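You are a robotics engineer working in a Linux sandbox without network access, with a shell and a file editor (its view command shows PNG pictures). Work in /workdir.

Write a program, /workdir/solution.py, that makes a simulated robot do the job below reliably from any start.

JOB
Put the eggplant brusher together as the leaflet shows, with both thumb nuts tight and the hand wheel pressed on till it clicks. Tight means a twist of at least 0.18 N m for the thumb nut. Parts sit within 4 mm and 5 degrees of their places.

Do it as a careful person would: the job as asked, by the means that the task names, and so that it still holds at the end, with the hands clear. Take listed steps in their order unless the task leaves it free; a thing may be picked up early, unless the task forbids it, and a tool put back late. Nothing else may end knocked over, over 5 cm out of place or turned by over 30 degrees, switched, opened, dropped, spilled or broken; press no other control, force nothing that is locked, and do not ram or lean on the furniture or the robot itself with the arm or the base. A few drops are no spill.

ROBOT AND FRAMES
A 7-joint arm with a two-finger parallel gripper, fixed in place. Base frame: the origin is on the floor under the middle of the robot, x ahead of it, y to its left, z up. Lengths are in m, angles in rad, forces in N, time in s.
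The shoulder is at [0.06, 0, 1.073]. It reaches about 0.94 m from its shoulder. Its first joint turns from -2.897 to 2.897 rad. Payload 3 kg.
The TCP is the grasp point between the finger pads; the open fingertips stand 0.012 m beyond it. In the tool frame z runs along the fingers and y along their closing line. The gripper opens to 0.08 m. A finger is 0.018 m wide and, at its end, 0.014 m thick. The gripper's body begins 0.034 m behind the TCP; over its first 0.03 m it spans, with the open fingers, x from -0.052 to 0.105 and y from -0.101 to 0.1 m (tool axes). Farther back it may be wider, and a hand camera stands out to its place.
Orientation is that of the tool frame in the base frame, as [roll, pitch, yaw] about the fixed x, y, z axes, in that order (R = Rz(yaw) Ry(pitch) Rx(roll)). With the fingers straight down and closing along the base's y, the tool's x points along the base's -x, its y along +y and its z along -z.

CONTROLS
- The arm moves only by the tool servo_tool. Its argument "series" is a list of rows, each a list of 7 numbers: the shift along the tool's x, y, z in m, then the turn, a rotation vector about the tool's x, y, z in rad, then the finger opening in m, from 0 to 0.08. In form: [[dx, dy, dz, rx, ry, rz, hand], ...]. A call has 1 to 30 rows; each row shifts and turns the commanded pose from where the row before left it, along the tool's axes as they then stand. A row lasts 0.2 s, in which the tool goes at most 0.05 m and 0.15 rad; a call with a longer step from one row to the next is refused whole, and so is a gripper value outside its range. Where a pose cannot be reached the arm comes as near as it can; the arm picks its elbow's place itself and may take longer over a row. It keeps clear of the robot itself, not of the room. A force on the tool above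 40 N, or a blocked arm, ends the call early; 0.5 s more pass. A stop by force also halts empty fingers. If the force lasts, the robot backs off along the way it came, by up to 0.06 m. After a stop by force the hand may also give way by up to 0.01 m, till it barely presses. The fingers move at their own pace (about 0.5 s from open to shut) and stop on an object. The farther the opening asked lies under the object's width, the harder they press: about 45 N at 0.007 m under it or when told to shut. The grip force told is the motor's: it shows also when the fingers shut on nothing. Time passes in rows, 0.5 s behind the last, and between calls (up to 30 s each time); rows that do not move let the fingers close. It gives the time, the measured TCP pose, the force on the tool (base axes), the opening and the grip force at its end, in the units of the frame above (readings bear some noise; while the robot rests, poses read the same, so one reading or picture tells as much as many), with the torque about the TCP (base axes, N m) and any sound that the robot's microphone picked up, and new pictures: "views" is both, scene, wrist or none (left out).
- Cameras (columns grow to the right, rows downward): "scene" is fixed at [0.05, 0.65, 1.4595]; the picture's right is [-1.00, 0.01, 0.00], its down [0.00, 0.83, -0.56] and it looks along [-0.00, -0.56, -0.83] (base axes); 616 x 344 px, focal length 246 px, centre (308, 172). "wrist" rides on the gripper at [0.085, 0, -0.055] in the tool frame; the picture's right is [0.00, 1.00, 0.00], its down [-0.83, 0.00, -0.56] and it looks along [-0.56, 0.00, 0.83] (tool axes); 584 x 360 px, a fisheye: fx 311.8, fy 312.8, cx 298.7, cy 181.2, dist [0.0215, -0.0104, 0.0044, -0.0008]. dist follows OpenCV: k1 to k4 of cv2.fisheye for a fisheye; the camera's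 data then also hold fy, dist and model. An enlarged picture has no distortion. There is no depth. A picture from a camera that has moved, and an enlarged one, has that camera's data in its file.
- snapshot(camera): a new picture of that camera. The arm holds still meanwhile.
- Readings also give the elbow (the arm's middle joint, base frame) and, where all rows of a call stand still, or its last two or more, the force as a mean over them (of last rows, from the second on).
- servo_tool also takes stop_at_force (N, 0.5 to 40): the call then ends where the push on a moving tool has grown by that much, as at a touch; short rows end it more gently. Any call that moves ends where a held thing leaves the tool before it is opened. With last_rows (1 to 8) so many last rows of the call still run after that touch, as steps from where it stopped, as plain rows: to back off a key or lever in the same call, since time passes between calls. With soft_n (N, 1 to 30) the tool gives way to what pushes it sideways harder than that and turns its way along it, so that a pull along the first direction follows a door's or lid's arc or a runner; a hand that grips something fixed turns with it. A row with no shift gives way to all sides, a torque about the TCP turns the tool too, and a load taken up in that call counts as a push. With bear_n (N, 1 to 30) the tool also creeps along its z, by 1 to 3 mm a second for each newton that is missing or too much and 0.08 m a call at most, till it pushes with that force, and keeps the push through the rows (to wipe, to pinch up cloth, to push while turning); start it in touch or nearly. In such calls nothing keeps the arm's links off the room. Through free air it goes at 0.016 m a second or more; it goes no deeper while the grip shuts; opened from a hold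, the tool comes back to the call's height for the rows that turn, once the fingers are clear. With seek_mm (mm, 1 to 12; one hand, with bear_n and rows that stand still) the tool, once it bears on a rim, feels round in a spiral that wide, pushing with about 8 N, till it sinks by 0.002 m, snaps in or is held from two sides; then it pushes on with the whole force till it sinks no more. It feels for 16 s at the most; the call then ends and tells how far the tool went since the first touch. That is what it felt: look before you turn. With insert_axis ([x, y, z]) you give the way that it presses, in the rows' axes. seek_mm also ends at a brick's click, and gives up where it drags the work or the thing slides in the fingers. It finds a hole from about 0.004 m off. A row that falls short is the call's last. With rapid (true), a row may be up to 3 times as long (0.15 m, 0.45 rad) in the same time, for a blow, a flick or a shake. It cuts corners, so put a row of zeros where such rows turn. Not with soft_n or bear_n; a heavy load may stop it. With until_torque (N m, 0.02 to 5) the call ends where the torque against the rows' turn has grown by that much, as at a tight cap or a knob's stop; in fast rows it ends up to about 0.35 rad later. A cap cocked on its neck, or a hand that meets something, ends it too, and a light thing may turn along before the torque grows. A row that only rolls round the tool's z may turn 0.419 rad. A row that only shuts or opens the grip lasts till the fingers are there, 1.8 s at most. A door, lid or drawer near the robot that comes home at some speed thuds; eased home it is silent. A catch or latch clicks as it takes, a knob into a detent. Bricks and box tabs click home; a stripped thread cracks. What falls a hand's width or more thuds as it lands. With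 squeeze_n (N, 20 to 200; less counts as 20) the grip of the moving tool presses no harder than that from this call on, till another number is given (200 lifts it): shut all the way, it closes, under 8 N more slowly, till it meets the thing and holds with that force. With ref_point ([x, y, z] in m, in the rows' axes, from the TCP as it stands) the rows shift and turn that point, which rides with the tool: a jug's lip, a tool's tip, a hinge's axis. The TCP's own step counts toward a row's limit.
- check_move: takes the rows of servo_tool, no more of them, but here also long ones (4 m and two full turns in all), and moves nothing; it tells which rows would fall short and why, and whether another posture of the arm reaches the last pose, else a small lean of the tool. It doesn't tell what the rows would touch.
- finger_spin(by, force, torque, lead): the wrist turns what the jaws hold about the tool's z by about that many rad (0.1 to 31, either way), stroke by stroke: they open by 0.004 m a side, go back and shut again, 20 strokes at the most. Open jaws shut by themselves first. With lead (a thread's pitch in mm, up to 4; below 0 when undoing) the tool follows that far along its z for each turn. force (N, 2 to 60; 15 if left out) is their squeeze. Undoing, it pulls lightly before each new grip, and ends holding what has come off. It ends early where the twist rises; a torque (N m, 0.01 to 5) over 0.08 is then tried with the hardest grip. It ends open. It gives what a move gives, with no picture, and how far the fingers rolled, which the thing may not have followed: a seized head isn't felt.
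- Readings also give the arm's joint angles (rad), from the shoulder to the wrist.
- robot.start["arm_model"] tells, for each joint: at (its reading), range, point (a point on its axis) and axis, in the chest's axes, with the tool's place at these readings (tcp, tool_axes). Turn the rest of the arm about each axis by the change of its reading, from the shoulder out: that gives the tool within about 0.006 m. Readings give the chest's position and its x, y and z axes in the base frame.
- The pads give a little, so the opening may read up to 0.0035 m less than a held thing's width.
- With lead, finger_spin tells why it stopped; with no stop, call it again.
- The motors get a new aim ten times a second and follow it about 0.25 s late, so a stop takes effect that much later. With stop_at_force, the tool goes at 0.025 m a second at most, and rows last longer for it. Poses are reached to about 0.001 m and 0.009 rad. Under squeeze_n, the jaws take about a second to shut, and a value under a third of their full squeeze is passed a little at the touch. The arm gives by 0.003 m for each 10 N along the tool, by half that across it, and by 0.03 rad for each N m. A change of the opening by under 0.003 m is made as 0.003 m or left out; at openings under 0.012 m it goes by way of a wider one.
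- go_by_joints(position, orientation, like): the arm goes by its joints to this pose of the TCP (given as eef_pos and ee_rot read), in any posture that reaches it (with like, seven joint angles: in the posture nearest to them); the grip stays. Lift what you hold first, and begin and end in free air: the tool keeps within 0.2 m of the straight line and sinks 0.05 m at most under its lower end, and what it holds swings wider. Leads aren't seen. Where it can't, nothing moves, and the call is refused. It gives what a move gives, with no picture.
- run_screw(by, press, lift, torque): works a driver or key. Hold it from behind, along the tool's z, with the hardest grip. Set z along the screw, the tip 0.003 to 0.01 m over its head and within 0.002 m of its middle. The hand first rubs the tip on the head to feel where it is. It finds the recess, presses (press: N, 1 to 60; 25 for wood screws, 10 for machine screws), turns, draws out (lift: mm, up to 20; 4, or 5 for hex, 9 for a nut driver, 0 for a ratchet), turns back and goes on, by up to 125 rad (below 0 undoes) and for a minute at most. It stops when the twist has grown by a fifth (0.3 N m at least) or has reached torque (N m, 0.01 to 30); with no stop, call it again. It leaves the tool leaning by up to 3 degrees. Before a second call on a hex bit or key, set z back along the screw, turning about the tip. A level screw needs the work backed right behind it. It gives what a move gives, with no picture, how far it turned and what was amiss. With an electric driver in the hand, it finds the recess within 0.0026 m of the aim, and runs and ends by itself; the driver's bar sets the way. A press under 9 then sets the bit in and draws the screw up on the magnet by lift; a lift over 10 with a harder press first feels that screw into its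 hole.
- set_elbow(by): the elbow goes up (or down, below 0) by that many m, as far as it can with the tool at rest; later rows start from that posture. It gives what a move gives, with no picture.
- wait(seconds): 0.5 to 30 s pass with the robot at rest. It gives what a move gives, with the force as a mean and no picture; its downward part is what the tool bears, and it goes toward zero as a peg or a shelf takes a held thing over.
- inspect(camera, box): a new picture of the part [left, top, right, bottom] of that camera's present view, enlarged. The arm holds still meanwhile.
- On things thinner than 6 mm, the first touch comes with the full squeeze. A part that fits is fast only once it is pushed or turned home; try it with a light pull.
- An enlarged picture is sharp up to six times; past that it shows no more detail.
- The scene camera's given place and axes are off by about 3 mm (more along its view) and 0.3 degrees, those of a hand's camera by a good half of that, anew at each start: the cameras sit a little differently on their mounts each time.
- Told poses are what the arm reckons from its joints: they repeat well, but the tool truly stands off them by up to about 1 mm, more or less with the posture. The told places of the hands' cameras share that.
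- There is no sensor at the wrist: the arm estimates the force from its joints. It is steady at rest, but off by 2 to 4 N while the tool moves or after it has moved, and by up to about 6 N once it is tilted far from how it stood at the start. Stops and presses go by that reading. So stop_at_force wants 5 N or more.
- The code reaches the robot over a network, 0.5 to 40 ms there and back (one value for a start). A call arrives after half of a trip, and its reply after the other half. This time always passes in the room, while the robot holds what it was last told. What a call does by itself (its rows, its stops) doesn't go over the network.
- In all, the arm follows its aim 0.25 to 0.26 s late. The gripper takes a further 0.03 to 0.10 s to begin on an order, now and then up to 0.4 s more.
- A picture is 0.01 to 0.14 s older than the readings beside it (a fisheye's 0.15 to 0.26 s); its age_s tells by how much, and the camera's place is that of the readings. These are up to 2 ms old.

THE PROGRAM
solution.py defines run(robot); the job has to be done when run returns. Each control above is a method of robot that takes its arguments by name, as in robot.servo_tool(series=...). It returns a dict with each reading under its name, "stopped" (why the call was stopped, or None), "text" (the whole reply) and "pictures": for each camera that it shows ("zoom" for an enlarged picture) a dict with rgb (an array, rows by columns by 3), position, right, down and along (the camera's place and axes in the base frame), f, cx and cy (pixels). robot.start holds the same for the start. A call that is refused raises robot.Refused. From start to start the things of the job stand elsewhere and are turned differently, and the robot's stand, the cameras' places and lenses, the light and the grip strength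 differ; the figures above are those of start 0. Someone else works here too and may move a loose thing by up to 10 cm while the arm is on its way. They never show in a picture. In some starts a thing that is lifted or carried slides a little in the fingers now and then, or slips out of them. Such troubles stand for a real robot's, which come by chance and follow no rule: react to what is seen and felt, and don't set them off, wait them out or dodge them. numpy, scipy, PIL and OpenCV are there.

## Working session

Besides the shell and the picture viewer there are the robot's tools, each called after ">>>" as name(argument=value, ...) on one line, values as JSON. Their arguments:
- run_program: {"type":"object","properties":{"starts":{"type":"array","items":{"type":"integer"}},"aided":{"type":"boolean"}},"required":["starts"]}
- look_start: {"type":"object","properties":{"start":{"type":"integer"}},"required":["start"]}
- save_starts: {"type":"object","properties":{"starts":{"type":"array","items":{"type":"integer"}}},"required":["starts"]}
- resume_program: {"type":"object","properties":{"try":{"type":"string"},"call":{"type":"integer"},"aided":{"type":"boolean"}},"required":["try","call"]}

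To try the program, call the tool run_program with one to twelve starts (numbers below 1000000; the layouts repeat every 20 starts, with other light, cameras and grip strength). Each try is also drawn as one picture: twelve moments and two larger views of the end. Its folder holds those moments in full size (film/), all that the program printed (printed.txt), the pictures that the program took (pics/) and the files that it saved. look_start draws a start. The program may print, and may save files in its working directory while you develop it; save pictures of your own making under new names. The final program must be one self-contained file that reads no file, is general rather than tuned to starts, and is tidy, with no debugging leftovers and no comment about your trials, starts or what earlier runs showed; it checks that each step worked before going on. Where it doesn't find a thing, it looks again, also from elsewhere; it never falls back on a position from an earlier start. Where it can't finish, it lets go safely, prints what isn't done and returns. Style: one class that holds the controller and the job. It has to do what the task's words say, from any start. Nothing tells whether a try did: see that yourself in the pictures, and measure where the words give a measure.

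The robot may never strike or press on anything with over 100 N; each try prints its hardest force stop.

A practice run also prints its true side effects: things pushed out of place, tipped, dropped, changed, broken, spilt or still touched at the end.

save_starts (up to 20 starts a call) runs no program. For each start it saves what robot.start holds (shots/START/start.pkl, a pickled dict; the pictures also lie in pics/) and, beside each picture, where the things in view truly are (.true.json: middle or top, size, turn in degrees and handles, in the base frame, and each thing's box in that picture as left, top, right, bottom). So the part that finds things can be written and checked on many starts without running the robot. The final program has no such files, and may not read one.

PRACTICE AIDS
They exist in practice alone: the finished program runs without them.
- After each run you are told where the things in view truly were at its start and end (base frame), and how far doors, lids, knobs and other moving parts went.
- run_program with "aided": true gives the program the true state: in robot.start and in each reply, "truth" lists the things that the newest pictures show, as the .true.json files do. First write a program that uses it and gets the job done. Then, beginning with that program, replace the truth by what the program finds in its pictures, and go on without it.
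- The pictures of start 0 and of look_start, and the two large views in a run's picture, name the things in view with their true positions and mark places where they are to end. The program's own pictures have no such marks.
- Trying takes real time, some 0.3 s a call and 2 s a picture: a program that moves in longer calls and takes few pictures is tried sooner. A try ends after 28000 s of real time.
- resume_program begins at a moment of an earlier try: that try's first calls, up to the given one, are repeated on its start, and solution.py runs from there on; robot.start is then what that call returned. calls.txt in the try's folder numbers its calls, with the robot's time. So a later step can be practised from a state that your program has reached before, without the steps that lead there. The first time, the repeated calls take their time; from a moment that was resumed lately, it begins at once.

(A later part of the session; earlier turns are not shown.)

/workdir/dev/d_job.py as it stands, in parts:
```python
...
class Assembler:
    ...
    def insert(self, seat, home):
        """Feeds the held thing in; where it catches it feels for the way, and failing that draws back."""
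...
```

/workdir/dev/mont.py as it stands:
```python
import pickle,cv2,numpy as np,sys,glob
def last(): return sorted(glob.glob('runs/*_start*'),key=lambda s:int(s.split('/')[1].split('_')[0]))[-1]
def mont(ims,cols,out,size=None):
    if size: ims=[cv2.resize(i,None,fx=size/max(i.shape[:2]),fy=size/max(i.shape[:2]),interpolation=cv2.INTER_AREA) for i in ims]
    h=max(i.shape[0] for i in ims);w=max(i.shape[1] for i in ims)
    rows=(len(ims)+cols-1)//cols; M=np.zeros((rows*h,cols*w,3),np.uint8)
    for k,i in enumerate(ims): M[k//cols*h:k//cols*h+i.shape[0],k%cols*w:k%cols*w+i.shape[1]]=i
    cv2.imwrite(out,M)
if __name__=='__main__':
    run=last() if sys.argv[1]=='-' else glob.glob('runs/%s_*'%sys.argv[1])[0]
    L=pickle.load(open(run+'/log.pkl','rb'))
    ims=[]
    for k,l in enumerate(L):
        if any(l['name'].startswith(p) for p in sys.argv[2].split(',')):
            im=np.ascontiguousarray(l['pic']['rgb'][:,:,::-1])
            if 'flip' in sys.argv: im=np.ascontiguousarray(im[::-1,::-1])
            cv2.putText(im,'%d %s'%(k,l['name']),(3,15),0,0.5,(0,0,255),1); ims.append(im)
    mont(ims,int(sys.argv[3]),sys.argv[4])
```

>>> run_program(starts=[380,382,386,387,389,390,393,395,396,397,398,399], aided=true)

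```text
start 380: the program ran to its end; ended at 1060 s after 464 calls; force stops 0; side effects: none; picture: runs/056_start380/film.png
truly, at the start (base frame, m): brusher frame middle [0.619, 0.464, 0.791], turned -39.0 degrees; dirt pan middle [0.76, 0.333, 0.751], turned -47.0 degrees; drive brush middle [0.412, 0.652, 0.769], turned -38.0 degrees; short brush middle [0.456, 0.597, 0.769], turned -38.0 degrees; bearing keeper middle [0.379, 0.475, 0.75], turned -150.0 degrees; bearing keeper middle [0.446, 0.394, 0.758], turned 15.0 degrees; splash guard middle [0.579, 0.31, 0.79], turned -48.0 degrees; thumb nut middle [0.477, 0.246, 0.748], turned 149.0 degrees; thumb nut middle [0.543, 0.3, 0.756], turned -164.0 degrees; hand wheel middle [0.625, 0.207, 0.775], turned -138.0 degrees; seed packet middle [0.255, 0.614, 0.749], turned -41.0 degrees
truly, at the end (base frame, m): brusher frame middle [0.6, 0.513, 0.791], turned -35.0 degrees; dirt pan middle [0.601, 0.512, 0.761], turned 145.0 degrees; drive brush middle [0.595, 0.481, 0.801], turned -125.0 degrees; short brush middle [0.618, 0.536, 0.801], turned 55.0 degrees; bearing keeper middle [0.672, 0.463, 0.817], turned -35.0 degrees; bearing keeper middle [0.529, 0.563, 0.817], turned -35.0 degrees; splash guard middle [0.635, 0.563, 0.812], turned 145.0 degrees; thumb nut middle [0.672, 0.463, 0.835], turned 158.0 degrees; thumb nut middle [0.529, 0.563, 0.835], turned 4.0 degrees; hand wheel middle [0.679, 0.422, 0.801], turned -125.0 degrees; brusher leaflet middle [0.796, 0.642, 0.873], turned -35.0 degrees; roller rest middle [0.428, 0.619, 0.747], turned -38.0 degrees; fittings board middle [0.541, 0.306, 0.752], turned -48.0 degrees; seed packet middle [0.347, 0.706, 0.749],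 turned -48.0 degrees
truly, parts that move: brown mailer right inner wall turns from 90 (shut) to 0 (open) degrees: -0 at the start, -0 to -0 on the way, -0 at the end; brown mailer right wall top turns from 90 (shut) to 0 (open) degrees: -0 at the start, -0 to -0 on the way, -0 at the end; brown mailer right back ear turns from 90 (shut) to 0 (open) degrees: 0 at the start, 0 to 0 on the way, 0 at the end; brown mailer right outer wall turns from 90 (shut) to 0 (open) degrees: -0 at the start, -0 to -0 on the way, -0 at the end

start 382: the program ran to its end; ended at 763 s after 307 calls; force stops 0; side effects: none; picture: runs/056_start382/film.png
truly, at the start (base frame, m): brusher frame middle [0.538, 0.329, 0.791], turned -42.0 degrees; dirt pan middle [0.682, 0.2, 0.751], turned 22.0 degrees; drive brush middle [0.335, 0.477, 0.769], turned -45.0 degrees; short brush middle [0.372, 0.418, 0.769], turned -45.0 degrees; bearing keeper middle [0.258, 0.328, 0.75], turned -133.0 degrees; bearing keeper middle [0.464, 0.247, 0.75], turned -130.0 degrees; splash guard middle [0.499, 0.16, 0.79], turned -45.0 degrees; thumb nut middle [0.355, 0.151, 0.748], turned 43.0 degrees; thumb nut middle [0.585, 0.006, 0.748], turned 81.0 degrees; hand wheel middle [0.551, 0.059, 0.775], turned -135.0 degrees; fittings board middle [0.462, 0.153, 0.752], turned -45.0 degrees
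truly, at the end (base frame, m): brusher frame middle [0.538, 0.329, 0.791], turned -42.0 degrees; dirt pan middle [0.649, 0.272, 0.786], turned 56.0 degrees; drive brush middle [0.335, 0.477, 0.769], turned -45.0 degrees; short brush middle [0.372, 0.418, 0.769], turned -45.0 degrees; bearing keeper middle [0.258, 0.328, 0.75], turned -133.0 degrees; bearing keeper middle [0.464, 0.247, 0.75], turned -130.0 degrees; splash guard middle [0.499, 0.16, 0.79], turned -45.0 degrees; thumb nut middle [0.355, 0.151, 0.748], turned 43.0 degrees; thumb nut middle [0.585, 0.006, 0.748], turned 81.0 degrees; hand wheel middle [0.551, 0.059, 0.775], turned -135.0 degrees; seed packet middle [0.276, 0.565, 0.749], turned -48.0 degrees; brown mailer right lid wing middle [0.19, 0.725, 0.741], turned to 0.0 degrees (shut 90.0, open 0.0); brown mailer right back ear middle [0.139, 0.664, 0.741], turned to 0.0 degrees (shut 90.0, open 0.0); brown mailer right inner wall middle [0.141, 0.552, 0.741], turned to -0.0 degrees (shut 90.0, open 0.0); brown mailer right wall top middle [0.117, 0.576, 0.741], turned to -0.0 degrees (shut 90.0, open 0.0); brown mailer right outer wall middle [0.093, 0.6, 0.741], turned to -0.0 degrees (shut 90.0, open 0.0)
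truly, parts that move: brown mailer right inner wall turns from 90 (shut) to 0 (open) degrees: -0 at the start, -0 to -0 on the way, -0 at the end; brown mailer right wall top turns from 90 (shut) to 0 (open) degrees: -0 at the start, -0 to -0 on the way, -0 at the end; brown mailer right outer wall turns from 90 (shut) to 0 (open) degrees: -0 at the start, -0 to -0 on the way, -0 at the end; brown mailer right back ear turns from 90 (shut) to 0 (open) degrees: 0 at the start, 0 to 0 on the way, 0 at the end; brown mailer right lid wing turns from 90 (shut) to 0 (open) degrees: 0 at the start, 0 to 0 on the way, 0 at the end; brown mailer right front ear turns from 90 (shut) to 0 (open) degrees: -0 at the start, -0 to -0 on the way, -0 at the end; brown mailer lid turns from 90 (shut) to 0 (open) degrees: -0 at the start, -0 to -0 on the way, -0 at the end

start 386: the program ran to its end; ended at 1643 s after 798 calls; force stops 0; side effects: none; picture: runs/056_start386/film.png
truly, at the start (base frame, m): brusher frame middle [0.435, -0.549, 0.791], turned -134.0 degrees; dirt pan middle [0.278, -0.684, 0.751], turned -49.0 degrees; drive brush middle [0.536, -0.355, 0.769], turned -136.0 degrees; short brush middle [0.476, -0.391, 0.769], turned -136.0 degrees; bearing keeper middle [0.228, -0.386, 0.758], turned 141.0 degrees; bearing keeper middle [0.536, -0.27, 0.75], turned -135.0 degrees; splash guard middle [0.205, -0.486, 0.79], turned -135.0 degrees; thumb nut middle [0.406, -0.252, 0.748], turned 129.0 degrees; thumb nut middle [0.22, -0.554, 0.748], turned 31.0 degrees; hand wheel middle [0.105, -0.538, 0.775], turned 135.0 degrees; fittings board middle [0.199, -0.449, 0.752], turned -135.0 degrees
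truly, at the end (base frame, m): brusher frame middle [0.434, -0.548, 0.791], turned -134.0 degrees; dirt pan middle [0.434, -0.548, 0.761], turned -135.0 degrees; drive brush middle [0.403, -0.538, 0.801], turned 136.0 degrees; short brush middle [0.455, -0.569, 0.801], turned -45.0 degrees; bearing keeper middle [0.494, -0.486, 0.817], turned -135.0 degrees; bearing keeper middle [0.374, -0.611, 0.817], turned 46.0 degrees; splash guard middle [0.478, -0.59, 0.812], turned 45.0 degrees; thumb nut middle [0.374, -0.61, 0.835], turned 92.0 degrees; thumb nut middle [0.495, -0.486, 0.835], turned 1.0 degrees; hand wheel middle [0.332, -0.61, 0.801], turned -44.0 degrees; brusher leaflet middle [0.572, -0.696, 0.873], turned -132.0 degrees; roller rest middle [0.501, -0.367, 0.747], turned -137.0 degrees; fittings board middle [0.199, -0.449, 0.752], turned -135.0 degrees; seed packet middle [0.636, -0.276, 0.749], turned -138.0 degrees
truly, parts that move: brown mailer right inner wall turns from 90 (shut) to 0 (open) degrees: -0 at the start, -0 to -0 on the way, -0 at the end; brown mailer right outer wall turns from 90 (shut) to 0 (open) degrees: -0 at the start, -0 to -0 on the way, -0 at the end; brown mailer right back ear turns from 90 (shut) to 0 (open) degrees: 0 at the start, 0 to 0 on the way, 0 at the end; brown mailer right wall top turns from 90 (shut) to 0 (open) degrees: -0 at the start, -0 to -0 on the way, -0 at the end; brown mailer right front ear turns from 90 (shut) to 0 (open) degrees: -0 at the start, -0 to -0 on the way, -0 at the end; brown mailer front wall turns from 90 (shut) to 0 (open) degrees: 0 at the start, 0 to 0 on the way, 0 at the end

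start 387: the program ran to its end; ended at 1470 s after 720 calls; force stops 0; side effects: br wheel on the floor; picture: runs/056_start387/film.png
truly, at the start (base frame, m): brusher frame middle [0.706, -0.111, 0.791], turned -85.0 degrees; dirt pan middle [0.736, -0.292, 0.751], turned -164.0 degrees; drive brush middle [0.711, 0.125, 0.769], turned -107.0 degrees; short brush middle [0.677, 0.064, 0.769], turned -107.0 degrees; bearing keeper middle [0.514, 0.077, 0.75], turned 13.0 degrees; bearing keeper middle [0.579, -0.079, 0.758], turned 1.0 degrees; splash guard middle [0.589, -0.213, 0.79], turned -89.0 degrees; thumb nut middle [0.458, -0.139, 0.748], turned 20.0 degrees; thumb nut middle [0.475, -0.256, 0.748], turned 67.0 degrees; hand wheel middle [0.556, -0.322, 0.775], turned -179.0 degrees; fittings board middle [0.557, -0.192, 0.752], turned -89.0 degrees
truly, at the end (base frame, m): brusher frame middle [0.705, -0.111, 0.791], turned -85.0 degrees; dirt pan middle [0.705, -0.11, 0.761], turned -85.0 degrees; drive brush middle [0.677, -0.129, 0.801], turned -175.0 degrees; short brush middle [0.734, -0.109, 0.801], turned -175.0 degrees; bearing keeper middle [0.713, -0.198, 0.817], turned -85.0 degrees; bearing keeper middle [0.697, -0.024, 0.817], turned 95.0 degrees; splash guard middle [0.585, -0.214, 0.79], turned -89.0 degrees; thumb nut middle [0.712, -0.198, 0.835], turned -73.0 degrees; thumb nut middle [0.697, -0.024, 0.835], turned 87.0 degrees; hand wheel middle [0.803, -1.811, 0.009], turned 178.0 degrees; seed packet middle [0.695, 0.254, 0.749], turned -93.0 degrees; brown mailer right back ear middle [0.668, 0.421, 0.741], turned to 0.0 degrees (shut 90.0, open 0.0); brown mailer right lid wing middle [0.747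, 0.428, 0.741], turned to 0.0 degrees (shut 90.0, open 0.0); brown mailer right inner wall middle [0.59, 0.341, 0.741], turned to -0.0 degrees (shut 90.0, open 0.0); brown mailer right wall top middle [0.59, 0.374, 0.741], turned to -0.0 degrees (shut 90.0, open 0.0); brown mailer right outer wall middle [0.59, 0.408, 0.741], turned to -0.0 degrees (shut 90.0, open 0.0)
truly, parts that move: light switch rocker turns from -7 (shut) to 7 (open) degrees: 7 at the start, 7 to 7 on the way, 7 at the end; second light switch rocker turns from -7 (shut) to 7 (open) degrees: 7 at the start, 7 to 7 on the way, 7 at the end; brown mailer right inner wall turns from 90 (shut) to 0 (open) degrees: -0 at the start, -0 to -0 on the way, -0 at the end; brown mailer right wall top turns from 90 (shut) to 0 (open) degrees: -0 at the start, -0 to -0 on the way, -0 at the end; brown mailer right back ear turns from 90 (shut) to 0 (open) degrees: 0 at the start, 0 to 0 on the way, 0 at the end; brown mailer right front ear turns from 90 (shut) to 0 (open) degrees: -0 at the start, -0 to -0 on the way, -0 at the end; brown mailer right outer wall turns from 90 (shut) to 0 (open) degrees: -0 at the start, -0 to -0 on the way, -0 at the end; brown mailer right lid wing turns from 90 (shut) to 0 (open) degrees: 0 at the start, 0 to 0 on the way, 0 at the end

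start 389: the program ran to its end; ended at 1006 s after 466 calls; force stops 0; side effects: none; picture: runs/056_start389/film.png
truly, at the start (base frame, m): brusher frame middle [0.591, 0.4, 0.791], turned 126.0 degrees; dirt pan middle [0.737, 0.248, 0.751], turned 47.0 degrees; drive brush middle [0.421, 0.548, 0.769], turned -41.0 degrees; short brush middle [0.462, 0.492, 0.769], turned -41.0 degrees; bearing keeper middle [0.447, 0.292, 0.758], turned 46.0 degrees; bearing keeper middle [0.483, 0.329, 0.758], turned 46.0 degrees; splash guard middle [0.585, 0.241, 0.79], turned -44.0 degrees; thumb nut middle [0.321, 0.381, 0.748], turned 144.0 degrees; thumb nut middle [0.591, 0.181, 0.756], turned 172.0 degrees; hand wheel middle [0.638, 0.141, 0.775], turned -134.0 degrees; fittings board middle [0.547, 0.234, 0.752], turned -44.0 degrees
truly, at the end (base frame, m): brusher frame middle [0.591, 0.4, 0.791], turned 127.0 degrees; dirt pan middle [0.591, 0.401, 0.761], turned 127.0 degrees; drive brush middle [0.605, 0.429, 0.801], turned 36.0 degrees; short brush middle [0.567, 0.383, 0.801], turned 37.0 degrees; bearing keeper middle [0.539, 0.47, 0.817], turned 126.0 degrees; bearing keeper middle [0.643, 0.331, 0.817], turned 127.0 degrees; splash guard middle [0.543, 0.364, 0.812], turned -53.0 degrees; thumb nut middle [0.539, 0.47, 0.835], turned 113.0 degrees; thumb nut middle [0.643, 0.33, 0.835], turned 149.0 degrees; hand wheel middle [0.545, 0.51, 0.801], turned 36.0 degrees; fittings board middle [0.547, 0.234, 0.752], turned -44.0 degrees; roller rest middle [0.436, 0.515, 0.747], turned -41.0 degrees; brusher leaflet middle [0.729, 0.644, 0.873], turned -41.0 degrees; seed packet middle [0.243, 0.552, 0.749], turned -30.0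 degrees
truly, parts that move: brown mailer right inner wall turns from 90 (shut) to 0 (open) degrees: -0 at the start, -0 to -0 on the way, -0 at the end; brown mailer right wall top turns from 90 (shut) to 0 (open) degrees: -0 at the start, -0 to -0 on the way, -0 at the end; brown mailer right outer wall turns from 90 (shut) to 0 (open) degrees: -0 at the start, -0 to -0 on the way, -0 at the end; brown mailer right lid wing turns from 90 (shut) to 0 (open) degrees: 0 at the start, 0 to 0 on the way, 0 at the end; brown mailer right back ear turns from 90 (shut) to 0 (open) degrees: 0 at the start, 0 to 0 on the way, 0 at the end; brown mailer tuck flap turns from 90 (shut) to 0 (open) degrees: -0 at the start, -0 to -0 on the way, -0 at the end

start 390: the program ran to its end; ended at 1582 s after 786 calls; force stops 0; side effects: none; picture: runs/056_start390/film.png
truly, at the start (base frame, m): brusher frame middle [0.625, -0.172, 0.791], turned -169.0 degrees; dirt pan middle [0.581, -0.362, 0.751], turned 175.0 degrees; drive brush middle [0.592, 0.044, 0.769], turned -94.0 degrees; short brush middle [0.572, -0.023, 0.769], turned -94.0 degrees; bearing keeper middle [0.39, -0.3, 0.754], turned -166.0 degrees; bearing keeper middle [0.429, -0.126, 0.754], turned 43.0 degrees; splash guard middle [0.47, -0.299, 0.79], turned -89.0 degrees; thumb nut middle [0.407, -0.04, 0.748], turned -31.0 degrees; thumb nut middle [0.744, -0.433, 0.748], turned 155.0 degrees; hand wheel middle [0.438, -0.408, 0.775], turned -179.0 degrees; roller rest middle [0.574, 0.012, 0.747], turned -94.0 degrees; seed packet middle [0.465, 0.154, 0.749], turned -86.0 degrees; seed packet middle [0.595, 0.154, 0.749], turned -93.0 degrees; brown mailer right inner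 wall middle [0.49, 0.241, 0.741], turned to -0.0 degrees (shut 90.0, open 0.0); brown mailer right wall top middle [0.49, 0.274, 0.741], turned to -0.0 degrees (shut 90.0, open 0.0); brown mailer right outer wall middle [0.49, 0.308, 0.741], turned to -0.0 degrees (shut 90.0, open 0.0)
truly, at the end (base frame, m): brusher frame middle [0.639, -0.162, 0.791], turned -167.0 degrees; dirt pan middle [0.639, -0.163, 0.761], turned 12.0 degrees; drive brush middle [0.619, -0.137, 0.801], turned 103.0 degrees; short brush middle [0.645, -0.191, 0.801], turned 102.0 degrees; bearing keeper middle [0.724, -0.144, 0.817], turned -167.0 degrees; bearing keeper middle [0.555, -0.182, 0.817], turned -167.0 degrees; splash guard middle [0.652, -0.221, 0.812], turned 13.0 degrees; thumb nut middle [0.554, -0.181, 0.835], turned -117.0 degrees; thumb nut middle [0.724, -0.143, 0.835], turned 76.0 degrees; hand wheel middle [0.519, -0.159, 0.801], turned -77.0 degrees; brusher leaflet middle [0.88, -0.162, 0.873], turned -100.0 degrees; fittings board middle [0.448, -0.278, 0.752], turned -89.0 degrees; roller rest middle [0.574, 0.011, 0.747], turned -94.0 degrees
truly, parts that move: brown mailer right inner wall turns from 90 (shut) to 0 (open) degrees: -0 at the start, -0 to -0 on the way, -0 at the end; brown mailer right wall top turns from 90 (shut) to 0 (open) degrees: -0 at the start, -0 to -0 on the way, -0 at the end; brown mailer right outer wall turns from 90 (shut) to 0 (open) degrees: -0 at the start, -0 to -0 on the way, -0 at the end; brown mailer right back ear turns from 90 (shut) to 0 (open) degrees: 0 at the start, 0 to 0 on the way, 0 at the end; brown mailer right lid wing turns from 90 (shut) to 0 (open) degrees: 0 at the start, 0 to 0 on the way, 0 at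 the end

start 393: the program ran to its end; ended at 1503 s after 687 calls; force stops 0; side effects: none; picture: runs/056_start393/film.png
truly, at the start (base frame, m): brusher frame middle [0.623, 0.424, 0.791], turned -49.0 degrees; dirt pan middle [0.806, 0.333, 0.751], turned 22.0 degrees; drive brush middle [0.433, 0.592, 0.769], turned -52.0 degrees; short brush middle [0.463, 0.529, 0.769], turned -52.0 degrees; bearing keeper middle [0.375, 0.41, 0.75], turned -112.0 degrees; bearing keeper middle [0.498, 0.336, 0.758], turned 62.0 degrees; splash guard middle [0.606, 0.275, 0.79], turned -47.0 degrees; thumb nut middle [0.556, 0.191, 0.748], turned 41.0 degrees; thumb nut middle [0.408, 0.32, 0.748], turned 12.0 degrees; hand wheel middle [0.654, 0.172, 0.775], turned -137.0 degrees; fittings board middle [0.569, 0.271, 0.752], turned -47.0 degrees
truly, at the end (base frame, m): brusher frame middle [0.65, 0.452, 0.791], turned -43.0 degrees; dirt pan middle [0.651, 0.451, 0.761], turned -43.0 degrees; drive brush middle [0.64, 0.421, 0.801], turned -133.0 degrees; short brush middle [0.67, 0.472, 0.801], turned -133.0 degrees; bearing keeper middle [0.713, 0.393, 0.817], turned 137.0 degrees; bearing keeper middle [0.587, 0.511, 0.817], turned -43.0 degrees; splash guard middle [0.691, 0.496, 0.812], turned -43.0 degrees; thumb nut middle [0.713, 0.392, 0.835], turned -165.0 degrees; thumb nut middle [0.587, 0.512, 0.835], turned -41.0 degrees; hand wheel middle [0.714, 0.351, 0.801], turned -133.0 degrees; brusher leaflet middle [0.778, 0.647, 0.873], turned -45.0 degrees; roller rest middle [0.441, 0.556, 0.747], turned -51.0 degrees; fittings board middle [0.569, 0.271, 0.752], turned -47.0 degrees; seed packet middle [0.383, 0.671,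 0.749], turned -48.0 degrees
truly, parts that move: brown mailer right inner wall turns from 90 (shut) to 0 (open) degrees: -0 at the start, -0 to -0 on the way, -0 at the end; brown mailer right wall top turns from 90 (shut) to 0 (open) degrees: -0 at the start, -0 to -0 on the way, -0 at the end; brown mailer right outer wall turns from 90 (shut) to 0 (open) degrees: -0 at the start, -0 to -0 on the way, -0 at the end; brown mailer right front ear turns from 90 (shut) to 0 (open) degrees: -0 at the start, -0 to -0 on the way, -0 at the end

start 395: the program ran to its end; ended at 1075 s after 572 calls; force stops 1, the hardest at 40 N; side effects: none; picture: runs/056_start395/film.png
truly, at the start (base frame, m): brusher frame middle [0.525, 0.411, 0.791], turned -49.0 degrees; dirt pan middle [0.69, 0.288, 0.751], turned -52.0 degrees; drive brush middle [0.338, 0.556, 0.769], turned -38.0 degrees; short brush middle [0.382, 0.502, 0.769], turned -38.0 degrees; bearing keeper middle [0.404, 0.351, 0.754], turned 29.0 degrees; bearing keeper middle [0.261, 0.414, 0.75], turned -138.0 degrees; splash guard middle [0.499, 0.231, 0.79], turned -45.0 degrees; thumb nut middle [0.606, 0.122, 0.749], turned -95.0 degrees; thumb nut middle [0.435, 0.244, 0.756], turned 169.0 degrees; hand wheel middle [0.551, 0.129, 0.775], turned -135.0 degrees; fittings board middle [0.462, 0.224, 0.752], turned -45.0 degrees
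truly, at the end (base frame, m): brusher frame middle [0.55, 0.456, 0.791], turned -53.0 degrees; dirt pan middle [0.55, 0.455, 0.761], turned -53.0 degrees; drive brush middle [0.537, 0.425, 0.801], turned -143.0 degrees; short brush middle [0.572, 0.474, 0.801], turned -143.0 degrees; bearing keeper middle [0.601, 0.387, 0.817], turned 127.0 degrees; bearing keeper middle [0.307, 0.399, 0.749], turned 94.0 degrees; splash guard middle [0.499, 0.231, 0.79], turned -45.0 degrees; thumb nut middle [0.606, 0.122, 0.749], turned -95.0 degrees; thumb nut middle [0.435, 0.244, 0.756], turned 169.0 degrees; hand wheel middle [0.551, 0.13, 0.775], turned -135.0 degrees; seed packet middle [0.185, 0.544, 0.749], turned -41.0 degrees; roller rest middle [0.349, 0.529, 0.747], turned -42.0 degrees; seed packet middle [0.276, 0.636, 0.749], turned -48.0 degrees; fittings board middle [0.462, 0.224, 0.752], turned -45.0 degrees
truly, parts that move: light switch rocker turns from -7 (shut) to 7 (open) degrees: 7 at the start, 7 to 7 on the way, 7 at the end; second light switch rocker turns from -7 (shut) to 7 (open) degrees: 7 at the start, 7 to 7 on the way, 7 at the end; brown mailer right inner wall turns from 90 (shut) to 0 (open) degrees: -0 at the start, -0 to -0 on the way, -0 at the end; brown mailer right wall top turns from 90 (shut) to 0 (open) degrees: -0 at the start, -0 to -0 on the way, -0 at the end; brown mailer right outer wall turns from 90 (shut) to 0 (open) degrees: -0 at the start, -0 to -0 on the way, -0 at the end

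start 396: the program ran to its end; ended at 1544 s after 762 calls; force stops 0; side effects: none; picture: runs/056_start396/film.png
truly, at the start (base frame, m): brusher frame middle [0.583, 0.45, 0.791], turned -56.0 degrees; dirt pan middle [0.719, 0.293, 0.751], turned 146.0 degrees; drive brush middle [0.377, 0.623, 0.769], turned -40.0 degrees; short brush middle [0.42, 0.568, 0.769], turned -40.0 degrees; bearing keeper middle [0.409, 0.243, 0.75], turned 40.0 degrees; bearing keeper middle [0.407, 0.361, 0.758], turned -138.0 degrees; splash guard middle [0.535, 0.266, 0.79], turned -45.0 degrees; thumb nut middle [0.286, 0.426, 0.748], turned -151.0 degrees; thumb nut middle [0.666, 0.197, 0.748], turned -113.0 degrees; hand wheel middle [0.586, 0.165, 0.775], turned -135.0 degrees; fittings board middle [0.497, 0.26, 0.752], turned -45.0 degrees; roller rest middle [0.393, 0.59, 0.747], turned -40.0 degrees
truly, at the end (base frame, m): brusher frame middle [0.62, 0.404, 0.791], turned -50.0 degrees; dirt pan middle [0.619, 0.405, 0.761], turned -49.0 degrees; drive brush middle [0.607, 0.375, 0.801], turned -140.0 degrees; short brush middle [0.641, 0.423, 0.801], turned -140.0 degrees; bearing keeper middle [0.677, 0.338, 0.817], turned -49.0 degrees; bearing keeper middle [0.564, 0.47, 0.817], turned -48.0 degrees; splash guard middle [0.665, 0.443, 0.812], turned 131.0 degrees; thumb nut middle [0.563, 0.47, 0.835], turned 126.0 degrees; thumb nut middle [0.676, 0.338, 0.835], turned 32.0 degrees; hand wheel middle [0.673, 0.297, 0.801], turned 40.0 degrees; brusher leaflet middle [0.652, 0.68, 0.873], turned -45.0 degrees; fittings board middle [0.497, 0.26, 0.752], turned -45.0 degrees; roller rest middle [0.393, 0.589, 0.747], turned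 -39.0 degrees
truly, parts that move: brown mailer right inner wall turns from 90 (shut) to 0 (open) degrees: -0 at the start, -0 to -0 on the way, -0 at the end; brown mailer right wall top turns from 90 (shut) to 0 (open) degrees: -0 at the start, -0 to -0 on the way, -0 at the end; brown mailer right back ear turns from 90 (shut) to 0 (open) degrees: 0 at the start, 0 to 0 on the way, 0 at the end; brown mailer right outer wall turns from 90 (shut) to 0 (open) degrees: -0 at the start, -0 to -0 on the way, -0 at the end; brown mailer right front ear turns from 90 (shut) to 0 (open) degrees: -0 at the start, -0 to -0 on the way, -0 at the end

start 397: the program ran to its end; ended at 454 s after 219 calls; force stops 0; side effects: none; picture: runs/056_start397/film.png
truly, at the start (base frame, m): brusher frame middle [0.537, 0.549, 0.791], turned -43.0 degrees; dirt pan middle [0.707, 0.447, 0.751], turned -37.0 degrees; drive brush middle [0.349, 0.729, 0.769], turned -49.0 degrees; short brush middle [0.381, 0.667, 0.769], turned -49.0 degrees; bearing keeper middle [0.291, 0.544, 0.75], turned 23.0 degrees; bearing keeper middle [0.398, 0.473, 0.758], turned 44.0 degrees; splash guard middle [0.496, 0.382, 0.79], turned -46.0 degrees; thumb nut middle [0.333, 0.368, 0.748], turned -72.0 degrees; thumb nut middle [0.607, 0.389, 0.748], turned -116.0 degrees; hand wheel middle [0.547, 0.28, 0.775], turned -136.0 degrees; fittings board middle [0.459, 0.376, 0.752], turned -46.0 degrees; roller rest middle [0.359, 0.693, 0.747], turned -49.0 degrees
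truly, at the end (base frame, m): brusher frame middle [0.537, 0.549, 0.791], turned -43.0 degrees; dirt pan middle [0.55, 0.528, 0.807], turned 166.0 degrees; drive brush middle [0.349, 0.729, 0.769], turned -49.0 degrees; short brush middle [0.381, 0.667, 0.769], turned -49.0 degrees; bearing keeper middle [0.291, 0.544, 0.75], turned 23.0 degrees; bearing keeper middle [0.398, 0.473, 0.758], turned 44.0 degrees; splash guard middle [0.496, 0.382, 0.79], turned -46.0 degrees; thumb nut middle [0.333, 0.368, 0.748], turned -72.0 degrees; thumb nut middle [0.607, 0.389, 0.748], turned -116.0 degrees; hand wheel middle [0.547, 0.28, 0.775], turned -136.0 degrees; brown mailer right wall top middle [0.117, 0.788, 0.741], turned to -0.0 degrees (shut 90.0, open 0.0); brown mailer right inner wall middle [0.141, 0.765, 0.741], turned to -0.0 degrees (shut 90.0, open 0.0); brown mailer right outer wall middle [0.093, 0.812, 0.741], turned to -0.0 degrees (shut 90.0, open 0.0); brown mailer right front ear middle [0.029, 0.766, 0.741], turned to -0.0 degrees (shut 90.0, open 0.0); seed packet middle [0.185, 0.685, 0.749], turned -41.0 degrees; brown mailer right back ear middle [0.139, 0.876, 0.741], turned to 0.0 degrees (shut 90.0, open 0.0)
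truly, parts that move: brown mailer right inner wall turns from 90 (shut) to 0 (open) degrees: -0 at the start, -0 to -0 on the way, -0 at the end; brown mailer right wall top turns from 90 (shut) to 0 (open) degrees: -0 at the start, -0 to -0 on the way, -0 at the end; brown mailer right front ear turns from 90 (shut) to 0 (open) degrees: -0 at the start, -0 to -0 on the way, -0 at the end; brown mailer right outer wall turns from 90 (shut) to 0 (open) degrees: -0 at the start, -0 to -0 on the way, -0 at the end; brown mailer front wall turns from 90 (shut) to 0 (open) degrees: 0 at the start, 0 to 0 on the way, 0 at the end; brown mailer right back ear turns from 90 (shut) to 0 (open) degrees: 0 at the start, 0 to 0 on the way, 0 at the end

start 398: the program ran to its end; ended at 316 s after 164 calls; force stops 0; side effects: none; picture: runs/056_start398/film.png
truly, at the start (base frame, m): brusher frame middle [0.623, 0.267, 0.791], turned -46.0 degrees; dirt pan middle [0.781, 0.151, 0.751], turned 147.0 degrees; drive brush middle [0.424, 0.405, 0.769], turned -40.0 degrees; short brush middle [0.466, 0.349, 0.769], turned -40.0 degrees; bearing keeper middle [0.623, 0.109, 0.75], turned 57.0 degrees; bearing keeper middle [0.519, -0.01, 0.75], turned -136.0 degrees; splash guard middle [0.57, 0.089, 0.79], turned -45.0 degrees; thumb nut middle [0.404, 0.108, 0.748], turned 24.0 degrees; thumb nut middle [0.352, 0.242, 0.748], turned 60.0 degrees; hand wheel middle [0.622, -0.012, 0.775], turned -135.0 degrees; seed packet middle [0.255, 0.402, 0.749], turned -41.0 degrees; seed packet middle [0.347, 0.494, 0.749], turned -48.0 degrees; brown mailer right inner wall middle [0.211, 0.482, 0.741], turned to -0.0 degrees (shut 90.0, open 0.0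); roller rest middle [0.439, 0.371, 0.747], turned -40.0 degrees; brown mailer right wall top middle [0.188, 0.505, 0.741], turned to -0.0 degrees (shut 90.0, open 0.0); brown mailer right outer wall middle [0.164, 0.529, 0.741], turned to -0.0 degrees (shut 90.0, open 0.0)
truly, at the end (base frame, m): brusher frame middle [0.624, 0.267, 0.791], turned -46.0 degrees; dirt pan middle [0.624, 0.268, 0.761], turned 134.0 degrees; drive brush middle [0.498, 0.328, 0.761], turned -41.0 degrees; short brush middle [0.464, 0.351, 0.769], turned -41.0 degrees; bearing keeper middle [0.623, 0.109, 0.75], turned 57.0 degrees; bearing keeper middle [0.519, -0.01, 0.75], turned -136.0 degrees; splash guard middle [0.57, 0.089, 0.79], turned -45.0 degrees; thumb nut middle [0.404, 0.108, 0.748], turned 24.0 degrees; thumb nut middle [0.352, 0.242, 0.748], turned 60.0 degrees; hand wheel middle [0.622, -0.012, 0.775], turned -135.0 degrees; roller rest middle [0.439, 0.372, 0.747], turned -41.0 degrees; fittings board middle [0.532, 0.083, 0.752], turned -45.0 degrees; seed packet middle [0.255, 0.402, 0.749], turned -41.0 degrees; seed packet middle [0.347, 0.494, 0.749], turned -48.0 degrees; brusher leaflet middle [0.705, 0.491, 0.873], turned -46.0 degrees; brown mailer right inner wall middle [0.211, 0.482, 0.741], turned to -0.0 degrees (shut 90.0, open 0.0)
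truly, parts that move: brown mailer right inner wall turns from 90 (shut) to 0 (open) degrees: -0 at the start, -0 to -0 on the way, -0 at the end; brown mailer right wall top turns from 90 (shut) to 0 (open) degrees: -0 at the start, -0 to -0 on the way, -0 at the end; brown mailer right outer wall turns from 90 (shut) to 0 (open) degrees: -0 at the start, -0 to -0 on the way, -0 at the end; brown mailer right back ear turns from 90 (shut) to 0 (open) degrees: 0 at the start, 0 to 0 on the way, 0 at the end

start 399: the program ran to its end; ended at 2476 s after 1169 calls; force stops 0; side effects: br wheel on the floor; picture: runs/056_start399/film.png
truly, at the start (base frame, m): brusher frame middle [0.666, -0.16, 0.791], turned -95.0 degrees; dirt pan middle [0.657, -0.331, 0.751], turned 0.0 degrees; drive brush middle [0.62, 0.124, 0.769], turned -82.0 degrees; short brush middle [0.614, 0.055, 0.769], turned -82.0 degrees; bearing keeper middle [0.457, -0.106, 0.758], turned 0.0 degrees; bearing keeper middle [0.53, -0.075, 0.754], turned 134.0 degrees; splash guard middle [0.516, -0.24, 0.79], turned -90.0 degrees; thumb nut middle [0.41, -0.091, 0.748], turned -105.0 degrees; thumb nut middle [0.549, -0.395, 0.748], turned -107.0 degrees; hand wheel middle [0.481, -0.348, 0.775], turned 180.0 degrees; fittings board middle [0.485, -0.218, 0.752], turned -90.0 degrees
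truly, at the end (base frame, m): brusher frame middle [0.67, -0.161, 0.791], turned -93.0 degrees; dirt pan middle [0.671, -0.162, 0.761], turned 87.0 degrees; drive brush middle [0.64, -0.176, 0.801], turned -3.0 degrees; short brush middle [0.699, -0.161, 0.801], turned -3.0 degrees; bearing keeper middle [0.674, -0.075, 0.817], turned 87.0 degrees; bearing keeper middle [0.666, -0.248, 0.817], turned 87.0 degrees; splash guard middle [0.516, -0.24, 0.79], turned -90.0 degrees; thumb nut middle [0.666, -0.248, 0.835], turned -152.0 degrees; thumb nut middle [0.674, -0.075, 0.835], turned -5.0 degrees; seed packet middle [0.645, 0.204, 0.749], turned -93.0 degrees; brown mailer right lid wing middle [0.697, 0.378, 0.741], turned to 0.0 degrees (shut 90.0, open 0.0); brown mailer right back ear middle [0.618, 0.371, 0.741], turned to 0.0 degrees (shut 90.0, open 0.0); mailer leaflet middle [0.954, 0.422, 0.873], turned -90.0 degrees; brown mailer right inner wall middle [0.54, 0.291, 0.741], turned to -0.0 degrees (shut 90.0, open 0.0); brown mailer right wall top middle [0.54, 0.324, 0.741], turned to -0.0 degrees (shut 90.0, open 0.0); brown mailer lid middle [0.697, 0.467, 0.741], turned to -0.0 degrees (shut 90.0, open 0.0)
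truly, parts that move: brown mailer right inner wall turns from 90 (shut) to 0 (open) degrees: -0 at the start, -0 to -0 on the way, -0 at the end; brown mailer right wall top turns from 90 (shut) to 0 (open) degrees: -0 at the start, -0 to -0 on the way, -0 at the end; brown mailer right outer wall turns from 90 (shut) to 0 (open) degrees: -0 at the start, -0 to -0 on the way, -0 at the end; brown mailer right back ear turns from 90 (shut) to 0 (open) degrees: 0 at the start, 0 to 0 on the way, 0 at the end; brown mailer right front ear turns from 90 (shut) to 0 (open) degrees: -0 at the start, -0 to -0 on the way, -0 at the end; brown mailer right lid wing turns from 90 (shut) to 0 (open) degrees: 0 at the start, 0 to 0 on the way, 0 at the end; brown mailer lid turns from 90 (shut) to 0 (open) degrees: -0 at the start, -0 to -0 on the way, -0 at the end; brown mailer tuck flap turns from 90 (shut) to 0 (open) degrees: -0 at the start, -0 to -0 on the way, -0 at the end
```

```bash
cd /workdir; for s in 380 382 386 387 389 390 393 395 396 397 398 399; do echo "== $s"; grep 'DROP\|  P:' runs/056_start$s/log.txt | grep -v 'is in place\|slipped out' | sed 's/  P: //; s/^ *//' | cut -c1-70 | uniq -c | awk '{$1=($1>1?$1"x":""); print}' | tr '\n' '|' | cut -c1-900; echo; done
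```

```text
== 380
 DROP hand wheel at row 12 of 15| The brusher is assembled.|

== 382
 DROP dirt pan at row 16 of 20|9x not found: pan| Not done: dirt pan, drive brush, short brush, right keeper, left keepe|

== 386
 DROP right keeper at row 17 of 28| DROP left keeper at row 14 of 23| the left keeper does not go in| the hand was stopped on its way| DROP right thumb nut at row 18 of 27| DROP hand wheel at row 8 of 19| The brusher is assembled.|

== 387
 DROP short brush at row 12 of 30| DROP right keeper at row 17 of 29| the left keeper does not go in| DROP hand wheel at row 5 of 13|9x not found: wheel| Not done: hand wheel, splash guard|

== 389
 DROP drive brush at row 8 of 30| the hand was stopped on its way| The brusher is assembled.|

== 390
 DROP left thumb nut at row 4 of 20| DROP hand wheel at row 9 of 30| The brusher is assembled.|

== 393
 DROP short brush at row 14 of 20| DROP right thumb nut at row 23 of 28| DROP hand wheel at row 12 of 14| The brusher is assembled.|

== 395
 DROP dirt pan at row 22 of 30| DROP right keeper at row 14 of 25|20x the hand fell short of its aim| Not done: left keeper, right thumb nut, left thumb nut, hand wheel, sp|

== 396
 DROP short brush at row 4 of 18| DROP right keeper at row 6 of 22| DROP right thumb nut at row 16 of 30| DROP hand wheel at row 4 of 13| The brusher is assembled.|

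== 397
 DROP dirt pan at row 29 of 30| not found: pan| the pan is not where it was| the pan has been moved| the pan is not where it was| the pan has been moved| the pan is not where it was| the pan has been moved| the pan is not where it was| not found: pan| Not done: dirt pan, drive brush, short brush, right keeper, left keepe|

== 398
 DROP drive brush at row 6 of 20|9x the drive brush can't be brought to lie so that it can be taken| Not done: drive brush, short brush, right keeper, left keeper, right t|

== 399
 DROP dirt pan at row 13 of 18| the pan is not where it was|2x the hand was stopped on its way|2x the pan is not where it was| the pan has been moved| DROP drive brush at row 18 of 22| DROP short brush at row 2 of 18| the keeper has been moved| the keeper is not where it was|2x not found: keeper| the keeper is not where it was|2x not found: keeper| the keeper is not where it was| DROP hand wheel at row 9 of 14| the wheel is not where it was|8x not found: wheel| Not done: hand wheel, splash guard|
```

```bash
cd /workdir; cat dev/show.py; for s in 382 397 398; do echo "== $s"; sed -n '/DROP/,$p' runs/056_start$s/log.txt | grep -v '^recover\|^  P:' | cut -c1-170 | head -22; done
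```

```text
import sys,glob,cv2; sys.path.insert(0,'/workdir/dev')
from mont import mont
# show.py run(e.g. 013_start19) first last cols size [tag]
d=glob.glob('/workdir/runs/%s*'%sys.argv[1])[0]; sel=sys.argv[2]
fs=sorted(glob.glob(d+'/d[0-9]*.jpg')); num=lambda f:int(f.split('/')[-1][1:4])
if sel[0].isdigit():
    want=[]
    for p in sel.split(','):
        a,*b=p.split('-'); want+=range(int(a),int((b or [a])[0])+1)
    fs=[f for f in fs if num(f) in want]
else: fs=[f for f in fs if sel in f]
mont([cv2.imread(f) for f in fs],int(sys.argv[3]),'/workdir/v/a.png',int(sys.argv[4])); print(len(fs))
== 382
   DROP dirt pan at row 16 of 20
   #54 servo_tool STOP stopped in row 12: the held thing left the tool; the commanded pose is now the measured one
--- dirt pan try 1 at #55
survey #55-83 SETBACK not found: pan
--- dirt pan try 2 at #83
survey #83-111 SETBACK not found: pan
--- dirt pan try 3 at #111
survey #111-139 SETBACK not found: pan
--- dirt pan try 4 at #139
survey #139-167 SETBACK not found: pan
--- dirt pan try 5 at #167
survey #167-195 SETBACK not found: pan
--- dirt pan try 6 at #195
survey #195-223 SETBACK not found: pan
--- dirt pan try 7 at #223
survey #223-251 SETBACK not found: pan
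--- dirt pan try 8 at #251
survey #251-279 SETBACK not found: pan
--- dirt pan try 9 at #279
survey #279-307 SETBACK not found: pan
calls 307 cpu 348
== 397
   DROP dirt pan at row 29 of 30
--- dirt pan try 1 at #52
survey #52-80 SETBACK not found: pan
--- dirt pan try 2 at #80
survey #80-90 11.9s fra:1 gua:2 boa:9 whe:1 dri:2 sho:2 pan:60 kee:2 kee:2 nut:2 nut:1 pac:2 pac:2 d19
locate #90-97 SETBACK the pan is not where it was
--- dirt pan try 3 at #97
survey #97-107 9.2s fra:1 gua:1 boa:9 whe:1 dri:1 sho:2 pan:362 kee:2 kee:2 nut:1 nut:1 pac:2 pac:2 d24
locate #107-114 4.8s pan tilt 13.2 z 38.2 err [-278.2 -259.4  -18.5] d26
plan_seat #114-114 0.7s pan cost 17 lean 13/0 at [ 0. 44. 20.] margin 12.0/8.0
  remeasure #119-119 0.0s DENIED pan f-0.11 q0.29 seen 0.95
still_there #117-119 SETBACK the pan has been moved
fetch #114-119 SETBACK the pan has been moved
--- dirt pan try 4 at #121
locate #121-128 SETBACK the pan is not where it was
--- dirt pan try 5 at #128
survey #128-138 6.2s fra:1 gua:1 boa:9 whe:1 dri:2 sho:2 pan:332 kee:2 kee:2 nut:2 nut:2 pac:129 pac:3 d32
locate #138-145 3.7s pan tilt 0.0 z 16.9 err [-284.3 -204.7  -39.5] d34
plan_seat #145-145 0.7s pan cost 9 lean 0/0 at [ 0. 44. 20.] margin 12.0/8.0
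  remeasure #150-150 0.0s DENIED pan f0.21 q0.18 seen 0.98
still_there #148-150 SETBACK the pan has been moved
fetch #145-150 SETBACK the pan has been moved
== 398
   DROP drive brush at row 6 of 20
--- drive brush try 1 at #91
survey #91-101 2.6s fra:0 gua:1 boa:8 whe:2 dri:2 sho:2 kee:4 kee:2 nut:2 nut:3 pac:129 pac:2 d20
locate #101-108 1.4s drive brush tilt 0.0 z 20.7 err [ 0.9  0.4 -0. ] d22
plan_seat #108-108 4.0s drive brush none
plan_aside #108-108 0.0s drive brush none
plan_aside #108-108 0.0s drive brush none
--- drive brush try 2 at #108
locate #108-115 1.5s drive brush tilt 0.0 z 20.7 err [ 0.9  0.3 -0. ] d24
plan_seat #115-115 4.0s drive brush none
plan_aside #115-115 0.0s drive brush none
plan_aside #115-115 0.0s drive brush none
--- drive brush try 3 at #115
locate #115-122 1.5s drive brush tilt 0.0 z 20.7 err [ 1.   0.2 -0.1] d26
plan_seat #122-122 4.1s drive brush none
plan_aside #122-122 0.0s drive brush none
plan_aside #122-122 0.0s drive brush none
--- drive brush try 4 at #122
locate #122-129 1.3s drive brush tilt 0.0 z 20.7 err [ 1.   0.1 -0. ] d28
plan_seat #129-129 3.9s drive brush none
plan_aside #129-129 0.0s drive brush none
plan_aside #129-129 0.0s drive brush none
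```

```bash
cd /workdir; python3 - <<'E'
import sys,glob,cv2; sys.path.insert(0,'/workdir/dev')
from mont import mont
def f(s,n): return cv2.imread(glob.glob('/workdir/runs/056_start%d/d%03d_*'%(s,n))[0])
mont([f(382,11),f(382,12),f(382,14),f(397,11),f(397,12),f(397,20),f(397,25),f(398,21),f(398,22)],3,'/workdir/v/a.png',480)
E
sed -n '/DROP right keeper/,$p' runs/056_start395/log.txt | grep -v '^recover\|^  P:' | cut -c1-210 | awk '/left keeper try 0/{p=1} p' | head -50
```

```text
--- left keeper try 0 at #344
locate #344-351 5.9s keeper tilt 173.1 z 37.2 err [ -5.9   2.3 -49.1] d77
plan_seat #351-351 0.0s keeper none
plan_aside #351-351 1.8s keeper none
plan_pull #351-351 15.0s leeway 15.1 at [87. 61. 70.] move [-43.6 -38.6 -0.0 | -0.0 0.0 -4.4]
  still_there #354-356 0.1s [-1.2 0.6 0.1 | -0.0 0.1 0.0]q0.80 f0.80 seen 0.63 d78
  remeasure #371-371 0.1s DENIED keeper f-0.91 q0.00 seen 1.05
survey #371-381 2.9s fra:2 gua:1 boa:8 whe:2 kee:2 nut:0 nut:4 pac:2 pac:2 d81
locate #363-381 5.9s frame tilt 0.0 z 0.4 err [-0.  -1.1  1. ] d84
shift_frame #351-381 6.1s [472.9 416.9 741.0 | -0.0 0.0 -54.2]
locate #381-388 1.4s keeper tilt 90.0 z 9.0 err [-0.8 -0.6  0.6] d86
plan_seat #388-388 0.0s keeper none
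plan_aside #388-388 0.3s keeper none
plan_pull #388-388 2.0s leeway 13.8 at [ 87. -61.  70.] move [-21.1 38.3 0.0 | -0.0 -0.0 12.9]
  still_there #391-393 0.1s [0.5 0.2 0.1 | -0.1 0.0 -0.0]q0.69 f0.88 seen 0.89 d87
locate #400-408 2.7s frame tilt 0.1 z -0.0 err [-0.8  0.1  0.6] d89
shift_frame #388-408 2.9s [491.2 449.1 740.6 | -0.0 -0.0 -41.4]
locate #408-415 1.9s keeper tilt 90.0 z 9.0 err [-1.  -0.7  0.6] d91
plan_seat #415-415 0.0s keeper none
plan_aside #415-415 0.4s keeper none
plan_drag #415-415 1.4s way [20.  0.  0.] lean 0 cost 13
  still_there #418-420 0.1s [0.2 0.6 -0.1 | 0.0 -0.0 0.0]q0.75 f0.74 seen 0.90 d92
drag #415-426 0.2s 
locate #426-433 1.1s keeper tilt 90.0 z 9.0 err [-0.8 -0.1  0.6] d94
plan_seat #433-433 0.0s keeper none
plan_aside #433-433 0.3s keeper none
plan_pull #433-433 11.7s leeway 14.4 at [-87. -61.  70.] move [29.0 39.7 -0.0 | -0.0 0.0 -10.6]
  still_there #436-438 0.1s [-0.3 -0.2 0.4 | -0.1 -0.1 -0.1]q0.71 f0.86 seen 0.92 d95
   #442 servo_tool STOP stopped in row 10: the force on the tool passed its limit at 40 N (the readings are from after the stop); the commanded pose is now the measured one
locate #445-453 2.2s frame tilt 0.1 z -0.0 err [-0.2 -0.1  0.6] d97
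shift_frame #433-453 2.3s [500.9 453.8 740.6 | -0.0 -0.1 -45.4]
locate #453-460 1.6s keeper tilt 90.0 z 9.0 err [-0.7 -0.1  0.6] d99
plan_seat #460-460 0.0s keeper none
plan_aside #460-460 0.2s keeper none
plan_pull #460-460 14.0s leeway 17.6 at [-87. -61.  70.] move [37.0 39.9 -0.0 | -0.0 0.0 -7.7]
  still_there #463-465 0.2s [-0.4 -0.2 0.1 | -0.1 -0.0 -0.1]q0.77 f0.84 seen 0.91 d100
locate #472-480 2.5s frame tilt 0.1 z 0.3 err [-0.7  0.4  1. ] d102
shift_frame #460-480 2.7s [549.3 456.3 741.0 | -0.1 -0.1 -53.5]
locate #480-487 1.9s keeper tilt 90.0 z 9.0 err [-0.7 -0.   0.6] d104
plan_seat #487-487 0.0s keeper none
plan_aside #487-487 0.4s keeper none
plan_drag #487-487 1.5s way [-28.  21.   0.] lean 0 cost -14
  still_there #490-492 0.1s [0.3 0.6 -0.3 | -0.1 -0.0 0.0]q0.76 f0.65 seen 0.81 d105
drag #487-498 0.2s 
locate #498-505 1.9s keeper tilt 90.0 z 9.0 err [-0.7 -0.   0.6] d107
plan_seat #505-505 0.0s keeper none
plan_seat #505-505 0.0s keeper none
plan_aside #505-505 0.7s keeper cost 336 lean 0/0 at [ -8. -10.  14.] margin 12.0/8.0
  still_there #508-510 0.1s [0.1 0.2 0.8 | -0.0 -0.0 0.0]q0.69 f0.77 seen 0.92 d108
  check_hold #513-515 0.3s REF gap 11.5 [-0.2 0.2 1.0 | 0.1 0.1 -0.1] q0.86 d109
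```

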